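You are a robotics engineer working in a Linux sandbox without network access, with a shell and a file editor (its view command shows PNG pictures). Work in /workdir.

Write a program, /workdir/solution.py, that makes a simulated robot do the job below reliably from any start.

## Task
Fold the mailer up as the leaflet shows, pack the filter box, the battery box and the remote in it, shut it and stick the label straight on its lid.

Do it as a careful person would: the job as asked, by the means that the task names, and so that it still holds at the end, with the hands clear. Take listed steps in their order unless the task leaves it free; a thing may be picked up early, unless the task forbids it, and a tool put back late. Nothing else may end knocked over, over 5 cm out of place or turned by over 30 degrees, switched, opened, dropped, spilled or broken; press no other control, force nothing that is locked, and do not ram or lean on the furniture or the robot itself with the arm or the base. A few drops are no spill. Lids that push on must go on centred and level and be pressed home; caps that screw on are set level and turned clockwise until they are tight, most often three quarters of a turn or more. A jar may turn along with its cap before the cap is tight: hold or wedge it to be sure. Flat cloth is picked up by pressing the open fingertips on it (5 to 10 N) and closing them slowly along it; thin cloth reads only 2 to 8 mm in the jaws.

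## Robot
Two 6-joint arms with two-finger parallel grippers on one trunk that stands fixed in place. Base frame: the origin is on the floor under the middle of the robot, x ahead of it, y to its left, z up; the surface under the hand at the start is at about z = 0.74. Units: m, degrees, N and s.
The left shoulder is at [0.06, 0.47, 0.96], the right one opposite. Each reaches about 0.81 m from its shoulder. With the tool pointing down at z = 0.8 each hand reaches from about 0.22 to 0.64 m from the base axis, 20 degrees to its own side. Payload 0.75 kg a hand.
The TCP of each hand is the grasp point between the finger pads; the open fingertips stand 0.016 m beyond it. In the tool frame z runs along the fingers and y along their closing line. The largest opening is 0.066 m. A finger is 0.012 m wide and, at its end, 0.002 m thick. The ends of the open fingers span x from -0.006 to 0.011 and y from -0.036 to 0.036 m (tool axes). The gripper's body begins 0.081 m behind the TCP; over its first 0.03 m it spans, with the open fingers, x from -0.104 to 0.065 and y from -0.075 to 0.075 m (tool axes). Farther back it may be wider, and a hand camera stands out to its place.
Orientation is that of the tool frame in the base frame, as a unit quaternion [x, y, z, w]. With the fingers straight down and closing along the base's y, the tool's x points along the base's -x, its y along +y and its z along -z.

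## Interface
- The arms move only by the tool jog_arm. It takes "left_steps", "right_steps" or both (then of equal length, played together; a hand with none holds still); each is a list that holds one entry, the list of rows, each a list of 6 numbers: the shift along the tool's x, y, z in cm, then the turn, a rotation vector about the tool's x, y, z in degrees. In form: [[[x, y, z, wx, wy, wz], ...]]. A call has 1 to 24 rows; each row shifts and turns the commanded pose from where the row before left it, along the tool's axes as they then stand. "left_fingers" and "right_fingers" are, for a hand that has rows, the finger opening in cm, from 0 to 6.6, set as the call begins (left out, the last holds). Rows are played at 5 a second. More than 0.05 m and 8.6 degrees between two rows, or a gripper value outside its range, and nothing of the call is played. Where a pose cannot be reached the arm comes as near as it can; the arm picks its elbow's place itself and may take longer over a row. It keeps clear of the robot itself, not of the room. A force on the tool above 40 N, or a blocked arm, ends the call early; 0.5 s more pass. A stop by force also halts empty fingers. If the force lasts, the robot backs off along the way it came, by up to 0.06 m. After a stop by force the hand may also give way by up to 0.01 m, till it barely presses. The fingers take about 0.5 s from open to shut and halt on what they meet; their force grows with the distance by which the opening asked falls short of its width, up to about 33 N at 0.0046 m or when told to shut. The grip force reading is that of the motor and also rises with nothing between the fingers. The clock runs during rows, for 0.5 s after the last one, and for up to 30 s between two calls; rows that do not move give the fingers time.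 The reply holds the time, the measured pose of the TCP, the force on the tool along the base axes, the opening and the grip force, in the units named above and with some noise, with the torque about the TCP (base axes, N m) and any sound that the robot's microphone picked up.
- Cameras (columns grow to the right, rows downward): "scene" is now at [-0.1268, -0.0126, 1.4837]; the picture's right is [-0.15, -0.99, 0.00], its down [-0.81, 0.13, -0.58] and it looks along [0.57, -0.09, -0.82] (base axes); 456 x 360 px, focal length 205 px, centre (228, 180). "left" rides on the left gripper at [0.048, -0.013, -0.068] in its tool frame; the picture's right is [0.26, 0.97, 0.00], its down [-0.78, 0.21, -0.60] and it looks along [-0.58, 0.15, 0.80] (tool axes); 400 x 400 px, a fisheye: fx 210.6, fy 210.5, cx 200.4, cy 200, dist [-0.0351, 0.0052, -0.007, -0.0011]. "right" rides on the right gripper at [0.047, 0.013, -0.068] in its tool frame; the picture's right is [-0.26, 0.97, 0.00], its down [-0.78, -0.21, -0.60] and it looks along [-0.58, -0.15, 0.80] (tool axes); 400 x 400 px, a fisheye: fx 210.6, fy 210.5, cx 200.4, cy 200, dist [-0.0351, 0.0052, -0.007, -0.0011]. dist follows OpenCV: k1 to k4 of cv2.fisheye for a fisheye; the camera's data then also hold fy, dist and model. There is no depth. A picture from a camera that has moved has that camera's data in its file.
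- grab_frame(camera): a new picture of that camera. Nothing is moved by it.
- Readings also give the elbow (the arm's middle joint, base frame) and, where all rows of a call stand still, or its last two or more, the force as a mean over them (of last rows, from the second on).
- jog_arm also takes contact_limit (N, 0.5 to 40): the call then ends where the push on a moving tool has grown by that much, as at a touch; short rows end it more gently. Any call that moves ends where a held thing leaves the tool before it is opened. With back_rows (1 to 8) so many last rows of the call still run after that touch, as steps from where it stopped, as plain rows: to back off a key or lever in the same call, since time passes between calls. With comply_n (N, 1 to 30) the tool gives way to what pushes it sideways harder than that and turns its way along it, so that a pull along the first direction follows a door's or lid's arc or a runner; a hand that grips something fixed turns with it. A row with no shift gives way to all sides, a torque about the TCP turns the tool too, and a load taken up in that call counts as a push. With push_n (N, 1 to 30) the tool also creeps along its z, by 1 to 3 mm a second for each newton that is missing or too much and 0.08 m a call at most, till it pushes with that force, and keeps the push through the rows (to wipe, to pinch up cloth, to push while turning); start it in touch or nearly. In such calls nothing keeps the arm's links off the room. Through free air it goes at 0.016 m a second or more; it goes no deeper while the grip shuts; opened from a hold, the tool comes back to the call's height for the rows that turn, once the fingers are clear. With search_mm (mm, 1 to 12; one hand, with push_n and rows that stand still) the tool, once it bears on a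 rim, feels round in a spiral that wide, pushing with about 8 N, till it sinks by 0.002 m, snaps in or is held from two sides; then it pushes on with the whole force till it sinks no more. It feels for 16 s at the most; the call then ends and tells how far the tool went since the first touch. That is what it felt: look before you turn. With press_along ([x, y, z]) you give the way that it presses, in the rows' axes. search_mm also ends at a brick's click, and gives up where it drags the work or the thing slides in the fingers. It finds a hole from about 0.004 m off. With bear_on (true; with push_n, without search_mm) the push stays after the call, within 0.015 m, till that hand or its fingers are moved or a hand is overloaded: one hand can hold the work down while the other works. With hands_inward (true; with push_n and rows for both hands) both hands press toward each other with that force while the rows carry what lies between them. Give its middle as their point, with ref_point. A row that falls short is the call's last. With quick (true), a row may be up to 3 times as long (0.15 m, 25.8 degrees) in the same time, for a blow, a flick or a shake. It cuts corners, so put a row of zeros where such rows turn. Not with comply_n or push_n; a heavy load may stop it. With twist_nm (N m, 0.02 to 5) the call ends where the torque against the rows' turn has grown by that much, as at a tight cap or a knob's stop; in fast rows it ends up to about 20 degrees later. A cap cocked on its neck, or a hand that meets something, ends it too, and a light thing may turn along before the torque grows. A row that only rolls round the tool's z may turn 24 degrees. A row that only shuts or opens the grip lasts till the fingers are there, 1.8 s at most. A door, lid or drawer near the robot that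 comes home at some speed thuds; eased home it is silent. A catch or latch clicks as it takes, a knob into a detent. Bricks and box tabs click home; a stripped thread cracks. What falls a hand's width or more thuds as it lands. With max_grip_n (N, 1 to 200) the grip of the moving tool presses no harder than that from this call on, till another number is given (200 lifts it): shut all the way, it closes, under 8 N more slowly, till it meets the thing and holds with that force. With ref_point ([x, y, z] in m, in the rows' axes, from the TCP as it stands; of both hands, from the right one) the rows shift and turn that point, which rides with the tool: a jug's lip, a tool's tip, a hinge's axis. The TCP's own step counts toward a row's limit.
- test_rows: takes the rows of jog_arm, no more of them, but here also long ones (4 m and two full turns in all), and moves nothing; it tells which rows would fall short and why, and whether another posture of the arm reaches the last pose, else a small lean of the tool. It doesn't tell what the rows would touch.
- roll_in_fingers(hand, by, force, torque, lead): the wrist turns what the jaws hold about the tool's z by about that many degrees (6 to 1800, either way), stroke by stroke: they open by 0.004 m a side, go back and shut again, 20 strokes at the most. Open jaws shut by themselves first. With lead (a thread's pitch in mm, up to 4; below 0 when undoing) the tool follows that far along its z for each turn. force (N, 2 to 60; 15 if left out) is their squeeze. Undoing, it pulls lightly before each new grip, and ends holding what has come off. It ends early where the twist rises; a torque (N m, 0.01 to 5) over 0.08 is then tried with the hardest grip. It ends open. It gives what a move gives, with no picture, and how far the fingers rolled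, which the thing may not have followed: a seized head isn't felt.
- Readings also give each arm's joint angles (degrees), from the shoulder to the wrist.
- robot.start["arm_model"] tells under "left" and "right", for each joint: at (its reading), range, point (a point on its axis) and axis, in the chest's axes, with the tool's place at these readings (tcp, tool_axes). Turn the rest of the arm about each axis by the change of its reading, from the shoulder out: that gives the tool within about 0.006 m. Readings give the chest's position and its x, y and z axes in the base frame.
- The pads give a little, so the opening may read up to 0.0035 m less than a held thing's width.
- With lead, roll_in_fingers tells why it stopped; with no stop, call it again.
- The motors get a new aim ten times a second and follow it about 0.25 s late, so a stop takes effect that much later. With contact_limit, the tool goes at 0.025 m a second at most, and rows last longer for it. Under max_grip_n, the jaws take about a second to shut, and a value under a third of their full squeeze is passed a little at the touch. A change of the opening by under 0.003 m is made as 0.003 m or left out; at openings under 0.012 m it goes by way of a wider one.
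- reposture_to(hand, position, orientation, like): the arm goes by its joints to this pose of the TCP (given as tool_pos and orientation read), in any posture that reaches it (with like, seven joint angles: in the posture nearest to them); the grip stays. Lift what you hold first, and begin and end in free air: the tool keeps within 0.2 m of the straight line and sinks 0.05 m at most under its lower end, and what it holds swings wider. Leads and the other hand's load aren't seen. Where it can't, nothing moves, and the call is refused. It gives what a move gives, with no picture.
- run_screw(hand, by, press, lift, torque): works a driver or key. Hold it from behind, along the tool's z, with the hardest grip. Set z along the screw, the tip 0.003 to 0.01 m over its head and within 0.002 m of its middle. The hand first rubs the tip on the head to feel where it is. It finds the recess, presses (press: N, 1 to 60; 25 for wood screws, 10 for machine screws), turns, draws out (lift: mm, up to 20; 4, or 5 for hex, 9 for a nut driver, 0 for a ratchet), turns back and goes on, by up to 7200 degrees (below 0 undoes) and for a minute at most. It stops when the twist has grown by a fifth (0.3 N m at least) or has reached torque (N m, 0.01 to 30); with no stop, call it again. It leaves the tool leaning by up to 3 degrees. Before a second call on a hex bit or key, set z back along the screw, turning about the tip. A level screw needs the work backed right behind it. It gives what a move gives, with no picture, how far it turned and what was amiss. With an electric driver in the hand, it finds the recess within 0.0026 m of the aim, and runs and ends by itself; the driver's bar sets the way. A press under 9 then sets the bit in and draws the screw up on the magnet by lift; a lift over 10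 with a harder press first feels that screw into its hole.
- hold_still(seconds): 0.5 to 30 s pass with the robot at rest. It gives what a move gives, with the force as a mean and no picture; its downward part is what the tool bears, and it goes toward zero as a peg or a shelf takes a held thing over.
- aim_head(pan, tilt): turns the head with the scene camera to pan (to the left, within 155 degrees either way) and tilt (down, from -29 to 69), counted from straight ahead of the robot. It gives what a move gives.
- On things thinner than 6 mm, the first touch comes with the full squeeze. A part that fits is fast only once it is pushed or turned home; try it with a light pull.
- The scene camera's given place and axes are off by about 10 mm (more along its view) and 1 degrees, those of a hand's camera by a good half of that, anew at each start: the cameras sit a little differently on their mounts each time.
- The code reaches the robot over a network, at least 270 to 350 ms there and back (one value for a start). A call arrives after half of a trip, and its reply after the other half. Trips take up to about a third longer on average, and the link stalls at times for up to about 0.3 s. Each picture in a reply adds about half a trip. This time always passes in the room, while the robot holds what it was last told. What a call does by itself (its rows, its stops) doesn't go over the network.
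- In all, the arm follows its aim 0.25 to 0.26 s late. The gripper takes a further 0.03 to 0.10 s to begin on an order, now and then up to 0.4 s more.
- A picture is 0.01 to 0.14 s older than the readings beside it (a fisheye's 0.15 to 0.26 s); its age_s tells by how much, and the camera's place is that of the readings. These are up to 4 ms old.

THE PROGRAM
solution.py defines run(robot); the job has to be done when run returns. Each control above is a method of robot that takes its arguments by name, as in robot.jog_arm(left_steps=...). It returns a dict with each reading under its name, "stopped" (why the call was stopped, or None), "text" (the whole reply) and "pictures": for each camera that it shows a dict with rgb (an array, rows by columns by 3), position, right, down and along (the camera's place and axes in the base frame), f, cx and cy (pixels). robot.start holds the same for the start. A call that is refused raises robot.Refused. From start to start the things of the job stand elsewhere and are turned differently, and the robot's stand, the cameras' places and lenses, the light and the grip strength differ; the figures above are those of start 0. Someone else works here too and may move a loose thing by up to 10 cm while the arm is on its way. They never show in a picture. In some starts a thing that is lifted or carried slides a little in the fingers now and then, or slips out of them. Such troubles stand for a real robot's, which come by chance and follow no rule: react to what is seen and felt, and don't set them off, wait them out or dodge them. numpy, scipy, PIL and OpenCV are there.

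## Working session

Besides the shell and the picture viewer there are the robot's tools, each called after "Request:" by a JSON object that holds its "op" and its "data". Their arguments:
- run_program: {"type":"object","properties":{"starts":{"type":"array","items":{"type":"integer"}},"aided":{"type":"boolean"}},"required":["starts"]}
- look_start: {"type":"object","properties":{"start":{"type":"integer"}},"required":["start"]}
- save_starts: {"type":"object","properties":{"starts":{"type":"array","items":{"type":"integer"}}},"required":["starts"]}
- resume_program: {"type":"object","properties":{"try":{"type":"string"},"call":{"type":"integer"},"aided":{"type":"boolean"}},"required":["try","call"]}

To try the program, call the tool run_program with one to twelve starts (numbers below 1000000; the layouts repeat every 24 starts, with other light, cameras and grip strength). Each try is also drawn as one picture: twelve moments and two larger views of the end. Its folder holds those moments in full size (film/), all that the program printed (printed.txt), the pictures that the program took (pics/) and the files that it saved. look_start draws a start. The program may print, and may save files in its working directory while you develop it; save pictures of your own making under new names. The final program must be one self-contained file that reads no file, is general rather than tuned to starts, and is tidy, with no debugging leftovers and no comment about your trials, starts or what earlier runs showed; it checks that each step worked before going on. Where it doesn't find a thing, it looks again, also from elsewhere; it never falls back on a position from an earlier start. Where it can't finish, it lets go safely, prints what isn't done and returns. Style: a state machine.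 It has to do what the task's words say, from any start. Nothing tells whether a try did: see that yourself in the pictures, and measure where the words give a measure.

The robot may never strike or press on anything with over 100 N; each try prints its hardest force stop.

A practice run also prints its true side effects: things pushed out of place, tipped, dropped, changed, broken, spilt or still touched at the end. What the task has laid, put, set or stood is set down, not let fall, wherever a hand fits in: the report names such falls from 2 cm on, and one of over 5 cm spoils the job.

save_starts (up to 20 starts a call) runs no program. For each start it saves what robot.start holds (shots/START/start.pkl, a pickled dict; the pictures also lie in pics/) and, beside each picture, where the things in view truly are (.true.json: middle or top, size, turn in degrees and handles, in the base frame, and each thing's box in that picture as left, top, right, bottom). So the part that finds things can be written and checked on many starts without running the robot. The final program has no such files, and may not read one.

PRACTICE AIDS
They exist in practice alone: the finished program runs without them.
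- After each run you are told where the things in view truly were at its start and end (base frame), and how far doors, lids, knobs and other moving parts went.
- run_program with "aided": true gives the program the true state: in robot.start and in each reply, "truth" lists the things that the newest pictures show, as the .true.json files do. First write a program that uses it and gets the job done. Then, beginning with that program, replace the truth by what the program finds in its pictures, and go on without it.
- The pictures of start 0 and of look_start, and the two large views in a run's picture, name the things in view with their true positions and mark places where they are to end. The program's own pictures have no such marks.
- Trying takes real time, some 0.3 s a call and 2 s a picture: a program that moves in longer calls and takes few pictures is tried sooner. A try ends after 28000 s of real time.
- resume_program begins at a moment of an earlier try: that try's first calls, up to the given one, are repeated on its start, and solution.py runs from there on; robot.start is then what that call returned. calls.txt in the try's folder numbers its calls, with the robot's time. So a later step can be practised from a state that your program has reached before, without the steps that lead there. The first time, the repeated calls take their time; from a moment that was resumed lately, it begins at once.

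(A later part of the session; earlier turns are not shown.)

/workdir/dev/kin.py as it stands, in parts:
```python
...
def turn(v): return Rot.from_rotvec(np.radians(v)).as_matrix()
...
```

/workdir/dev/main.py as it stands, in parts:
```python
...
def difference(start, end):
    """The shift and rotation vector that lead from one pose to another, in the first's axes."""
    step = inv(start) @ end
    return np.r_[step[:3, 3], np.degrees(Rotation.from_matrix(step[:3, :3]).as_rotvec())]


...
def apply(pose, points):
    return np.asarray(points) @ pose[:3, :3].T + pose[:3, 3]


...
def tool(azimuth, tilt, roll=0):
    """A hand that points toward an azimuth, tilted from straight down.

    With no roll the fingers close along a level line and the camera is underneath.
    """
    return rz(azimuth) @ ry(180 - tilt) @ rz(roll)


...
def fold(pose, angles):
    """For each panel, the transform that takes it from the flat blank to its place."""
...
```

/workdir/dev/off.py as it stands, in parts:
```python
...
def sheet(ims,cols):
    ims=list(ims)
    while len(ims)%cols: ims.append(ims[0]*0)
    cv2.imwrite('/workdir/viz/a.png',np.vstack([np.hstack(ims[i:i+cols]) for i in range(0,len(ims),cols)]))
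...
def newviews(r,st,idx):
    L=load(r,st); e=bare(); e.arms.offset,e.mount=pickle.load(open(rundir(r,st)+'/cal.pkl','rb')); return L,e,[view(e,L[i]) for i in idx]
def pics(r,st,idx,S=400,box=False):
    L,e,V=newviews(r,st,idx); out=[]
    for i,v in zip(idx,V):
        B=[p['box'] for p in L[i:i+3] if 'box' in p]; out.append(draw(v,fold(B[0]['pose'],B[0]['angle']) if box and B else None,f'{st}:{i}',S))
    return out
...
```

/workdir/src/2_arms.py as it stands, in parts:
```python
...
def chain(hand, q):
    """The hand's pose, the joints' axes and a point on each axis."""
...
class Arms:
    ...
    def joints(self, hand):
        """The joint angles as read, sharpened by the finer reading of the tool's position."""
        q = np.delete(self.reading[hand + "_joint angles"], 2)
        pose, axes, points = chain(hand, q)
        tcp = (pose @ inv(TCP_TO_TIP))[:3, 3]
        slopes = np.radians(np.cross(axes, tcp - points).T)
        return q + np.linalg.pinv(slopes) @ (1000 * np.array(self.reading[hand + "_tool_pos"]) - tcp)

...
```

```bash
cd /workdir && cat dev/rec.py dev/mr dev/o; cat dev/off.py; ls runs/065_start8
```

```text
"""recording wrapper for practice runs"""
from off import *
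import sys,traceback,copy,os
LOG=[]; TRUTH={}; SHOWN={}; N=[0]; MARK={}; ST={}
def where(): return '/'.join(f.name for f in traceback.extract_stack() if f.filename.endswith('main.py') and f.name not in('run','look','transition','check_place','trace','move','move_together','play','bring'))
def hook():
    call=Arms.call
    def c(s,name,**k):
        N[0]+=1
        r=call(s,name,**k); TRUTH.update({t['name']:t for t in r.get('truth',[])})
        if name=='grab_frame':
            p=dict(r['pictures'][k['camera']],cam=k['camera'],state={a:b for a,b in s.reading.items() if a not in('pictures','truth','text','arm_model')},truth=dict(TRUTH),tag=where(),n=N[0]); LOG.append(p)
            x=[l for l in r['text'].split('\n') if 'heard' in l]
        else: x=[l for l in r['text'].split('\n') if not l.startswith(('clock','left_','right_','chest','head','left joints','right joints')) and (name=='jog_arm' or 'heard' in l)]
        if x: print('   !',where(),' '.join(x)[:170])
        return r
    Arms.call=c
    fit=Box.fit
    def f(b,views,**k):
        before=copy.deepcopy(b.__dict__); fit(b,views,**k); LOG[-1].update(before=before,box=copy.deepcopy(b.__dict__)); m=TRUTH.get('mailer'); o=''
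        if m:
            o=f" e({b.pose[0,3]-1000*m['centre'][0]:.0f},{b.pose[1,3]-1000*m['centre'][1]:.0f},{heading(b.pose)-m['yaw']-90:.0f})"+(f" tilt{m['tilt']}" if m['tilt'] else '')
            for n in HINGES:
                t=TRUTH.get('mailer '+TRUE[n],{}).get('now',0); old=SHOWN.get(n,(0,0))
                if abs(t-old[0])>2.5 or abs(b.angle[n]-old[1])>5: o+=f' {short(n)}={t:.0f}'+(f'[{b.angle[n]:.0f}]' if abs(t-b.angle[n])>3 else ''); SHOWN[n]=(t,b.angle[n])
        print(f"{len(LOG)-1} {where()} ({b.pose[0,3]:.0f},{b.pose[1,3]:.0f},{heading(b.pose):.0f}) a{100*b.agreement(views):.0f}"+o)
    Box.fit=f
def mark(j,name):
    r=j.arms.robot; j.arms.robot=None; MARK[N[0]]=pickle.dumps((j.__dict__,TRUTH)); j.arms.robot=r; print(f"== {name} call {N[0]} t{j.arms.reading['clock']:.0f}")
def session(robot,body,resume=None):
    if type(robot).__name__=='Fake': return body(robot.job(Job(robot)))
    sys.stdout=open('out.txt','w',buffering=1); hook(); blockhook()
    if resume:
        j=Job.__new__(Job); d,T=pickle.loads(pickle.load(open(rundir(*resume[:2])+'/marks.pkl','rb'))[resume[2]]); j.__dict__=d; TRUTH.update(T); j.arms.robot=robot; N[0]=resume[2]; j.arms.reading=robot.start
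    else: j=Job(robot)
    try: body(j)
    except Exception as e:
        print('EXC',[f'{f.name}:{f.lineno}' for f in traceback.extract_tb(e.__traceback__)][2:],repr(e)); j.box.fit(j.eyes.take(*Eyes.CAMERAS))
    finally:
        mark(j,'end'); pickle.dump(LOG,open('log.pkl','wb')); pickle.dump(MARK,open('marks.pkl','wb')); pickle.dump((j.arms.offset,j.eyes.mount),open('cal.pkl','wb'))
def steps(j,*names):
    for n in names:
        n=n.split(); mark(j,' '.join(n)); getattr(j,n[0])(*n[1:])
def verbose(j,*names):
    play=Arms.play
    def p(s,paths,**k):
        try: play(s,paths,**k)
        finally:
            fr=[f for f in traceback.extract_stack() if f.name in names]
            if fr and not any(w in where() for w in('approach','withdraw','swing')):
                o=f'  .{fr[0].name[:6]}:{fr[0].lineno}'
                for h in paths:
                    o+=f" {h[0]}{(inv(j.box.pose)@s.pose(h))[:3,3].round().astype(int)} d{(s.pose(h)-s.aim[h].pose)[:3,3].round(1)} g{s.gap(h):.1f}"
                for c in HANDS: s.call('grab_frame',camera=c)
                for n in HINGES:
                    t=TRUTH.get('mailer '+TRUE[n],{}).get('now',0); old=SHOWN.get(n,(0,0))
                    if abs(t-old[0])>1.5: o+=f' {short(n)}={t:.0f}'; SHOWN[n]=(t,old[1])
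                print(len(LOG)-1,re.sub(' +',' ',o),'tilt',TRUTH['mailer']['tilt'])
    Arms.play=p

def go(j,first='find',last='press the label',tries=2):
    idx=lambda w:[w in s.name for s in STATES].index(True)
    i=idx(first); F=Counter()
    while i<=idx(last) and F[i]<tries: mark(j,STATES[i].name); i=transition(j,i,F)
def blockhook():
    fit=Block.fit
    def f(b,views,guess,*a,**k):
        q=fit(b,views,guess,*a,**k); t=TRUTH.get(b.name); LOG[-1].setdefault('blocks',[]).append((b.name,guess,b.pose))
        if t and '<lambda>' not in where():
            print(f"{len(LOG)-1} {where()} {b.name[:6]} q{q:.2f} e{(b.pose[:3,3]-1000*np.array(t['centre'])-(0,0,b.size[2]/2)).round().astype(int)} {(heading(b.pose)-t['yaw']+(90 if b.name=='filter box' else 0))%180-90:.0f} tilt{t['tilt']} moved{difference(guess,b.pose).round().astype(int)}")
        return q
    Block.fit=f
#!/bin/bash
# mr [run,start,call] < body
/workdir/dev/build
{ cat <<F
import sys; sys.path.insert(0,'/workdir/dev')
from rec import *
def run(robot): session(robot,body,${1:+(}${1:-None}${1:+)})
def body(j):
F
sed 's/^/    /'; } > /workdir/solution.py
#!/bin/bash
# o [tail-lines] [start]
r=$(ls /workdir/runs | grep '^[0-9]' | tail -1 | cut -d_ -f1); for d in /workdir/runs/${r}_start${2:-*}; do echo "## $(basename $d)"; tail -n ${1:-200} $d/out.txt; done
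"""offline helpers: logs -> views"""
from main import *
import main,pickle,glob,time,json
np.set_printoptions(precision=2,suppress=True,linewidth=200)
TRUE={'front':'front wall','back':'back wall','lid':'lid','tuck':'tuck flap'}
for h in HANDS: TRUE.update({f'{h} {a}':f'{h} {b}' for a,b in [('front ear','front ear'),('back ear','back ear'),('outer','outer wall'),('top','wall top'),('inner','inner wall'),('wing','lid wing')]})
def short(n): return ''.join(w[0] for w in n.split()) if ' ' in n else n
def rundir(r,st=''): return sorted(glob.glob(f'/workdir/runs/{int(r):03d}_start{st or "*"}'))[0]
def load(r,st=''): return pickle.load(open(rundir(r,st)+'/log.pkl','rb'))
def bare():
    a=Arms.__new__(Arms); a.offset={h:np.zeros(6) for h in HANDS}; return Eyes(a)
def view(eyes,p): eyes.arms.reading=p['state']; return eyes.locate(View(p['cam'],p,eyes.arms))
def starttruth(s):
    T={}
    for c in ['scene','left','right']:
        for t in json.load(open(f'/workdir/shots/{s}/pics/000_{c}.true.json'))['things']: T[t['name']]=t
    return T
def startviews(s):
    S=pickle.load(open(f'/workdir/shots/{s}/start.pkl','rb')); e=bare()
    return e,[view(e,dict(S['pictures'][c],cam=c,state=S)) for c in Eyes.CAMERAS]
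def draw(v,frames=None,tag='',S=500,pts=None):
    im=np.clip(v.rgb[...,::-1],0,255); im=(255*(im/255.)**0.75).astype(np.uint8); o=np.array([0,0]); n=400
    if v.name=='scene':
        n=220; o=np.clip((v.project(np.array([[400,0,760.]]))[0]-n/2).astype(int),0,(456-n,360-n)); im=im[o[1]:o[1]+n,o[0]:o[0]+n]
    k=S/n; im=cv2.resize(im,(S,S),interpolation=cv2.INTER_CUBIC)
    if frames:
        X=RIM.placed(frames,RIM.points,True); c=v.camera[:3,3]; X=X[distance_to_card(frames,c,unit(X-c))>norm(X-c,axis=1)-2]; u=v.project(X)
        for a,ok in zip(u,v.sees(u)): cv2.circle(im,tuple(((a-o+.5)*k).astype(int)),1,(0,0,255) if ok else (0,200,255),-1)
    if pts is not None:
        for a in v.project(pts): cv2.circle(im,tuple(((a-o+.5)*k).astype(int)),1,(255,0,255),-1)
    if v.name!='scene': im=np.ascontiguousarray(im[::-1,::-1])
    cv2.putText(im,tag,(5,18),0,0.55,(0,255,255),2); return im
def sheet(ims,cols):
    ims=list(ims)
    while len(ims)%cols: ims.append(ims[0]*0)
    cv2.imwrite('/workdir/viz/a.png',np.vstack([np.hstack(ims[i:i+cols]) for i in range(0,len(ims),cols)]))
def groups(r):
    """(tag, views, truth so far) of an old-style log on start 2"""
    e=bare(); e.arms.offset,e.mount=pickle.load(open('/workdir/viz/cal2.pkl','rb')); T={}
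    for k,g in itertools.groupby(load(r),lambda p:(p['tag'],p['state']['clock'])):
        g=list(g)
        for p in g: T.update(p['truth'])
        yield k[0],[view(e,p) for p in g],dict(T),e
def truebox(T,base={}):
    b=Box(); m=T['mailer']; b.pose=at(m['centre'][0]*1000+5,m['centre'][1]*1000-1,BASE_Z)@rz(m['yaw']+90)
    for n in HINGES: b.angle[n]=T.get('mailer '+TRUE[n],{}).get('now',base.get(n,0))
    return b
def newviews(r,st,idx):
    L=load(r,st); e=bare(); e.arms.offset,e.mount=pickle.load(open(rundir(r,st)+'/cal.pkl','rb')); return L,e,[view(e,L[i]) for i in idx]
def pics(r,st,idx,S=400,box=False):
    L,e,V=newviews(r,st,idx); out=[]
    for i,v in zip(idx,V):
        B=[p['box'] for p in L[i:i+3] if 'box' in p]; out.append(draw(v,fold(B[0]['pose'],B[0]['angle']) if box and B else None,f'{st}:{i}',S))
    return out
@lru_cache(None)
def hpts(g):
    out=[]
    for H in hand_parts(g):
        V=H.points; E={tuple(sorted((s[i],s[i-1]))) for s in H.simplices for i in range(3)}
        out.append(np.vstack([np.linspace(V[a],V[b],int(norm(V[a]-V[b])/25)+2) for a,b in E]))
    return np.vstack(out),np.repeat(range(6),[len(o) for o in out])
PN=['f+','f-','rail','cam','brk','wrist']
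def hdist(g,Y):
    d=np.array([(Y@H.equations[:,:3].T+H.equations[:,3]).max(1) for H in hand_parts(g)]); i,k=np.unravel_index(d.argmin(),d.shape); return d[i,k],i,k
def hh(A,ga,B,gb): return min(hdist(ga,apply(inv(A)@B,hpts(gb)[0]))[0],hdist(gb,apply(inv(B)@A,hpts(ga)[0]))[0])
cal.pkl
calls.txt
film
film.png
log.pkl
marks.pkl
out.txt
pics
printed.txt
solution.py
```

View /workdir/runs/065_start8/film.png

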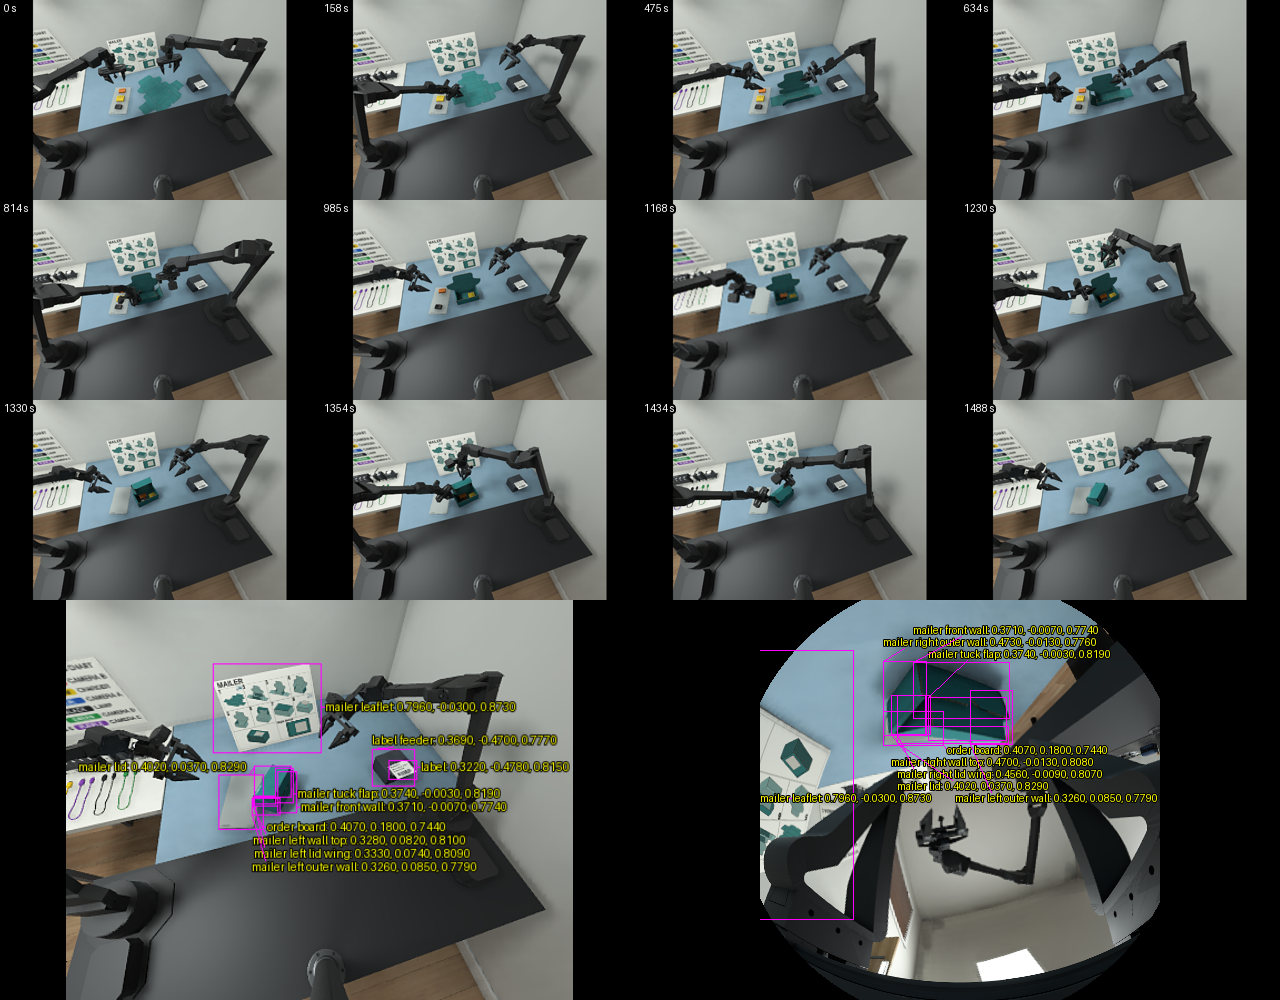

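```bash
cd /workdir; cat runs/065_start8/printed.txt | head -30
```

```text
(no output)
```

```bash
cd /workdir && dev/py <<'E'
sheet(pics(65,8,[196,197,198,223,224,225,229,230,231,232,233,234],400),3)
E
```

```text
(no output)
```

View /workdir/viz/a.png

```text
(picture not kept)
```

```bash
cd /workdir && ls runs/065_start8/film; sed -n 636,676p runs/065_start8/calls.txt | cut -c1-200; dev/py <<'E'
L,e,V=newviews(65,8,[228,231,240,243])
for i,v in zip([228,231,240,243],V):
    B=L[i]['box']['pose']
    for h in HANDS: print(i,h,(inv(B)@chain(h,v.joints[h]+e.arms.offset[h])[0])[:3,3],L[i]['state'][h+'_wrist_force'])
E
grep -n "def shut" -A32 dev/steps.py
```

```text
00_0s.png
01_158s.png
02_475s.png
03_634s.png
04_814s.png
05_985s.png
06_1168s.png
07_1230s.png
08_1330s.png
09_1354s.png
10_1434s.png
11_1488s.png
636 1332.0 s grab_frame
637 1332.5 s grab_frame
638 1338.7 s jog_arm
639 1340.9 s jog_arm
640 1341.2 s grab_frame
641 1341.7 s grab_frame
642 1342.2 s grab_frame
643 1344.9 s jog_arm
644 1348.2 s jog_arm
645 1350.6 s jog_arm
646 1353.6 s jog_arm
647 1353.9 s grab_frame
648 1354.3 s grab_frame
649 1354.8 s grab_frame
650 1357.2 s jog_arm
651 1362.9 s jog_arm
652 1368.5 s jog_arm
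653 1370.5 s jog_arm
654 1372.9 s jog_arm
655 1375.8 s hold_still
656 1379.2 s jog_arm
657 1383.0 s jog_arm
658 1385.2 s jog_arm
659 1390.9 s jog_arm
660 1392.9 s jog_arm
661 1395.7 s jog_arm
662 1398.1 s jog_arm
663 1398.4 s grab_frame
664 1398.9 s grab_frame
665 1399.4 s grab_frame
666 1401.5 s jog_arm
667 1403.2 s jog_arm
668 1404.8 s jog_arm
669 1406.4 s jog_arm
670 1408.0 s jog_arm
671 1409.6 s jog_arm
672 1409.9 s grab_frame
673 1410.4 s grab_frame
674 1410.9 s grab_frame
675 1417.0 s jog_arm
676 1418.6 s jog_arm
228 left [ 13.44 118.46 109.77] [-9.1, 9.8, 2.9]
228 right [ -23.88 -216.05  192.97] [5.2, -0.2, -5.3]
231 left [14.63 84.94 64.72] [-1.6, 0.6, 20.2]
231 right [ 39.12  -9.52 191.4 ] [-15.6, -17.7, -4.1]
240 left [ 14.28 115.91 111.63] [-7.1, 10.6, 2.8]
240 right [ -90.48 -199.21  190.31] [-6.5, -0.2, 1.3]
243 left [16.46 85.57 64.26] [1.9, -0.7, 16.2]
243 right [-18.71  -7.93 152.9 ] [-11.8, -15.7, -1.6]
114:def shut(b):
115-    W=b.W; rep=lambda t: b.rep(t,'right',['scene','right']); b.free=('lid','tuck','left top','left outer','left inner'); b.look('shut'); b.setframe()
116-    L=tool(-90,35,-90); T=lambda z,N=0: W((15,85,z),L,F=-EZ*N)
117-    come(b,'left',T(75),50,0); b.go('left',T(66),T(65,22),step=0.004)
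118-    def P(l,d,t,g,up=0,N=0):
119-        R=ry(-t)@tool(90,28,0); return W(V(51.5,15,62.8)+V(-sn(l),0,cs(l))*(99.5-d)+V(cs(l),0,sn(l))*(1.5+up),R,(-0.003,np.sign(R[0,1])*g/2000,TIP),F=-EZ*N)
120-    come(b,'right',P(0,0,0,36,8),50,3.6); b.go('right',P(0,14,0,36,6),P(0,14,0,36),step=0.005); g=36; rep('l0')
121-    for l in range(15,46,15): b.ang['lid']=l-7; b.go('right',*[P(u,14+u*16/45,u*12/45,36) for u in range(l-10,l+1,5)]); rep(f'l{l}'); b.need('lid',l-15)
122-    for l in (53,58,63,68): b.ang['lid']=l; b.go('right',P(l,30,l-33,g)); rep(f'l{l}'); b.need('lid',l-15)
123-    for k in (.25,.5,.75,1): b.go('right',P(68+22*k,30-20*k,35-30*k,g)); rep(f'k{k}')
124-    for N in (6,12,20): b.go('right',*[P(90,10,5,g,N=N)]*3); rep(f'N{N}')
125-    up(b,'right'); rep('up'); leave(b,'left'); leave(b,'right'); b.look('end')
```

```bash
cd /workdir && for s in 0 5 18; do echo "## $s"; grep -v "stops so far: [0-9]*, the hardest at [0-9]* N$" runs/065_start$s/out.txt | cut -c1-200 | sed -n '/roll the left/,$p'; done
```

```text
## 0
== roll the left wall in call 234 t538
89 roll_side/hold/approach (363,-13,-1) a88 e(6,-1,-0) front=83 lo=50 lt=42[50]
89 roll_side/hold/approach (363,-13,-1) a87 e(6,-1,-0)
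92 roll_side/hold (361,-13,-1) a93 e(6,-0,-0) back=90
95 roll_side/slide (364,11,-0) a91 e(6,-0,-0)
98 roll_side/approach (364,10,0) a95 e(6,-2,0) lfe=101[92] li=17[13]
   ! roll_side heard: click
101 roll_side (366,10,-0) a99 e(5,-2,-0) front=88[81] lfe=90 lbe=90 lo=90 lt=80[75] li=99[105]
== fold the right back ear call 280 t621
104 fold_ear/hold/approach (378,11,-1) a95 e(17,-1,-1)
107 fold_ear/hold (371,11,-1) a97 e(6,0,-0) front=91
   ! fold_ear/slide stops so far: 1, the hardest at 40 N stopped in row 8 (left hand): the force on the tool passed its limit at 40 N (the readings are from after the stop); the commanded po
Trying to fold the right back ear: an arm was stopped: stopped in row 8 (left hand): the force on the tool passed its limit at 40 N (the readings are from after the stop); the commanded pose is now th
110  (347,32,1) a86 e(6,-0,-0)
110  (347,32,1) a86 e(6,-0,-0)
== fold the right back ear call 307 t682
113 fold_ear/hold/approach (345,33,1) a90 e(4,1,-0)
116 fold_ear/hold (343,32,1) a86 e(3,-0,0)
116 fold_ear/hold (343,32,1) a86 e(3,0,0)
119 fold_ear/slide (367,71,-1) a94 e(6,-0,-1)
122 fold_ear/sweep/approach (366,71,-0) a83 e(5,-0,-0)
122 fold_ear/sweep/approach (366,108,0) a81 e(5,37,0)
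125 fold_ear/confirm (364,69,-1) a99 e(5,-1,-0)
Trying to fold the right back ear: the right back ear panel did not stay folded.
128  (365,69,-1) a94 e(6,-1,-0)
== end call 350 t765
## 5
== roll the left wall in call 233 t537
89 roll_side/hold/approach (362,-14,-1) a89 e(6,-5,-0) front=85 lo=51 lt=42[51]
89 roll_side/hold/approach (362,-14,-1) a89 e(6,-5,-0)
92 roll_side/hold (363,-14,-1) a95 e(6,-5,-1) back=89
95 roll_side/slide (365,11,-0) a96 e(7,-5,-1)
98 roll_side/approach (364,11,0) a96 e(6,-5,-1) lfe=101[94]
   ! roll_side heard: click
101 roll_side (366,11,0) a98 e(5,-5,-1) front=88 lfe=90 lbe=90 lo=90 lt=80[75] li=100[105]
== fold the right back ear call 279 t622
104 fold_ear/hold/approach (366,13,-0) a99 e(5,-4,-1)
107 fold_ear/hold (367,12,-0) a99 e(6,-5,-1)
   ! fold_ear/slide stops so far: 1, the hardest at 40 N stopped in row 9 (left hand): the force on the tool passed its limit at 40 N (the readings are from after the stop); the commanded po
Trying to fold the right back ear: an arm was stopped: stopped in row 9 (left hand): the force on the tool passed its limit at 40 N (the readings are from after the stop); the commanded pose is now th
110  (346,31,2) a92 e(5,-5,-0) lid=-0
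== fold the right back ear call 306 t683
113 fold_ear/hold/approach (343,32,2) a91 e(2,-4,-0)
116 fold_ear/hold (344,33,2) a88 e(6,-3,-1)
116 fold_ear/hold (344,33,2) a87 e(6,-3,-1)
119 fold_ear/slide (365,70,-0) a95 e(6,-5,-0)
122 fold_ear/sweep/approach (364,69,0) a87 e(5,-6,0)
122 fold_ear/sweep/approach (363,112,0) a83 e(4,37,0)
125 fold_ear/confirm (363,69,-1) a99 e(6,-5,-0) front=91 rbe=101
== fold the right front ear call 339 t745
128 fold_ear/sweep/approach (363,71,-1) a99 e(6,-3,-0)
131 fold_ear/confirm (370,75,2) a99 e(7,-4,-1) rfe=17[100]
== raise the right wall call 355 t777
134 raise_side/approach (370,75,2) a99 e(7,-4,-1)
137 raise_side/confirm (366,70,-0) a99 e(7,-5,-0) tilt1 rt=-0[24] ri=-0[-16]
Trying to raise the right wall: the right outer panel did not stay folded.
140  (366,68,-0) a94 e(6,-5,-0)
== raise the right wall call 382 t834
143 raise_side/hold/approach (364,70,0) a96 e(4,-3,0) rt=-0[19]
146 raise_side/hold (365,70,0) a96 e(7,-5,-1)
149 raise_side/approach (366,70,0) a99 e(7,-4,-1)
152 raise_side/confirm (366,71,0) a99 e(7,-4,-1) rt=47[40] ri=31[-2]
Trying to raise the right wall: the right outer panel did not stay folded.
155  (366,70,0) a95 e(7,-5,-1) rt=22[39] ri=12[-3]
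== end call 421 t913
## 18
== roll the left wall in call 233 t525
89 roll_side/hold/approach (361,-37,-1) a91 e(-9,-0,0) front=86 lo=50 lt=42[50]
92 roll_side/hold (361,-38,-0) a97 e(-9,-2,1) back=89
95 roll_side/slide (361,10,-0) a98 e(-9,-1,-0)
98 roll_side/approach (361,9,0) a97 e(-9,-2,0) lfe=101[93] lt=42 li=17
   ! roll_side heard: click stopped in row 2 (left hand): the held thing left the tool; the commanded pose is now the measured one
101 roll_side (365,10,-0) a99 e(-8,-1,-0) front=88[85] lfe=90 lbe=90 lo=90 lt=81[75] li=98[105]
== fold the right back ear call 277 t598
104 fold_ear/hold/approach (365,11,-0) a100 e(-8,0,-0)
107 fold_ear/hold (366,11,-1) a99 e(-8,0,-1)
110 fold_ear/slide (361,30,-7) a98 e(-4,-1,-2) tilt2
113 fold_ear/sweep/approach (367,44,-1) a99 e(-7,-1,-1)
116 fold_ear/confirm (366,48,2) a99 e(-10,-0,-0) rbe=102
== fold the right front ear call 312 t666
119 fold_ear/sweep/approach (367,49,1) a99 e(-9,1,-1) front=91
122 fold_ear/confirm (368,50,3) a99 e(-10,-0,1) rfe=101
== raise the right wall call 328 t696
125 raise_side/approach (369,51,2) a99 e(-9,2,0)
128 raise_side/confirm (363,47,0) a97 e(-10,1,0) tilt1 ro=62[50] rt=54[46]
== roll the right wall in call 345 t729
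131 roll_side/approach (367,48,-1) a98 e(-6,4,-1) tilt1 rfe=101[90] rt=48[40] ri=2[12]
Trying to roll the right wall in: the right inner wall slipped away.
134  (364,43,-1) a87 e(-9,-0,-1) rfe=91 rbe=90[102] ro=51 rt=57[39] ri=42[61]
134  (364,43,-1) a87 e(-9,-0,-1)
== roll the right wall in call 373 t788
137 roll_side/hold/approach (365,44,-1) a90 e(-8,1,-1)
140 roll_side/hold (367,43,-2) a87 e(-7,2,-1) tilt1
140 roll_side/hold (367,43,-2) a87 e(-7,2,-1) tilt1
143 roll_side/approach (369,43,-2) a99 e(-6,3,-1) tilt1 rt=57[34]
   ! roll_side stops so far: 1, the hardest at 47 N stopped in row 2 (right hand): the force on the tool passed its limit at 47 N (the readings are from after the stop); the commanded p
Trying to roll the right wall in: an arm was stopped: stopped in row 2 (right hand): the force on the tool passed its limit at 47 N (the readings are from after the stop); the commanded pose is now th
146  (373,46,1) a92 e(-9,-1,-0) lt=85[76] li=94[105] rfe=101[90] rbe=102 ro=49
== end call 410 t864
```

```bash
cd /workdir && dev/py <<'E'
sheet(pics(65,0,[120,121,122,123,124,125],400,True)+pics(65,5,[126,127,128,129,130,131],400,True),3)
E
```

```text
(no output)
```

View /workdir/viz/a.png

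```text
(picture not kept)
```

```bash
cd /workdir && dev/py <<'E'
def plan(B,ang,name,place,turn,radius,gap,dist):
    panel=PANELS[name]; a=-25
    out,up=radius*cos(a)+5*sin(a),radius*sin(a)-6*cos(a)-gap/2-1
    point=panel.hinge+abs(panel.outward[[1,0,2]])*place+panel.outward*out+(0,0,up)
    return B@at(*apply(fold(np.eye(4),ang)[panel.parent],point))@turn@at(z=-dist)
for st,i,k,name in ((0,119,122,'back'),(5,119,122,'back'),(5,125,128,'front'),(18,110,113,'back'),(18,116,119,'front'),(8,122,125,'back'),(8,128,131,'front')):
    L,e,V=newviews(65,st,[k]); b=L[i]['box']
    P=plan(b['pose'],b['angle'],f'right {name} ear',*((78,tool(90,62),30,33,40) if name=='back' else (-72,tool(90,48),30,33,60)))
    M=chain(RIGHT,V[0].joints[RIGHT]+e.arms.offset[RIGHT])[0]
    print(st,name,(M-P)[:3,3],difference(P,M)[3:])
E
```

```text
0 back [-20.09  18.48   6.81] [-1.81 -1.49  0.38]
5 back [-13.96  16.02   8.01] [-1.76 -1.13 -0.19]
5 front [-13.92  10.75   9.34] [-1.83 -0.69 -0.43]
18 back [ 0.27 -2.73  5.99] [ 0.52 -0.2  -0.12]
18 front [1.51 0.52 4.7 ] [ 0.81 -0.17 -0.32]
8 back [-2.52 -2.31 -0.27] [-0.04  0.1  -0.07]
8 front [-3.75  1.66  0.34] [-0.08  0.26 -0.17]
```

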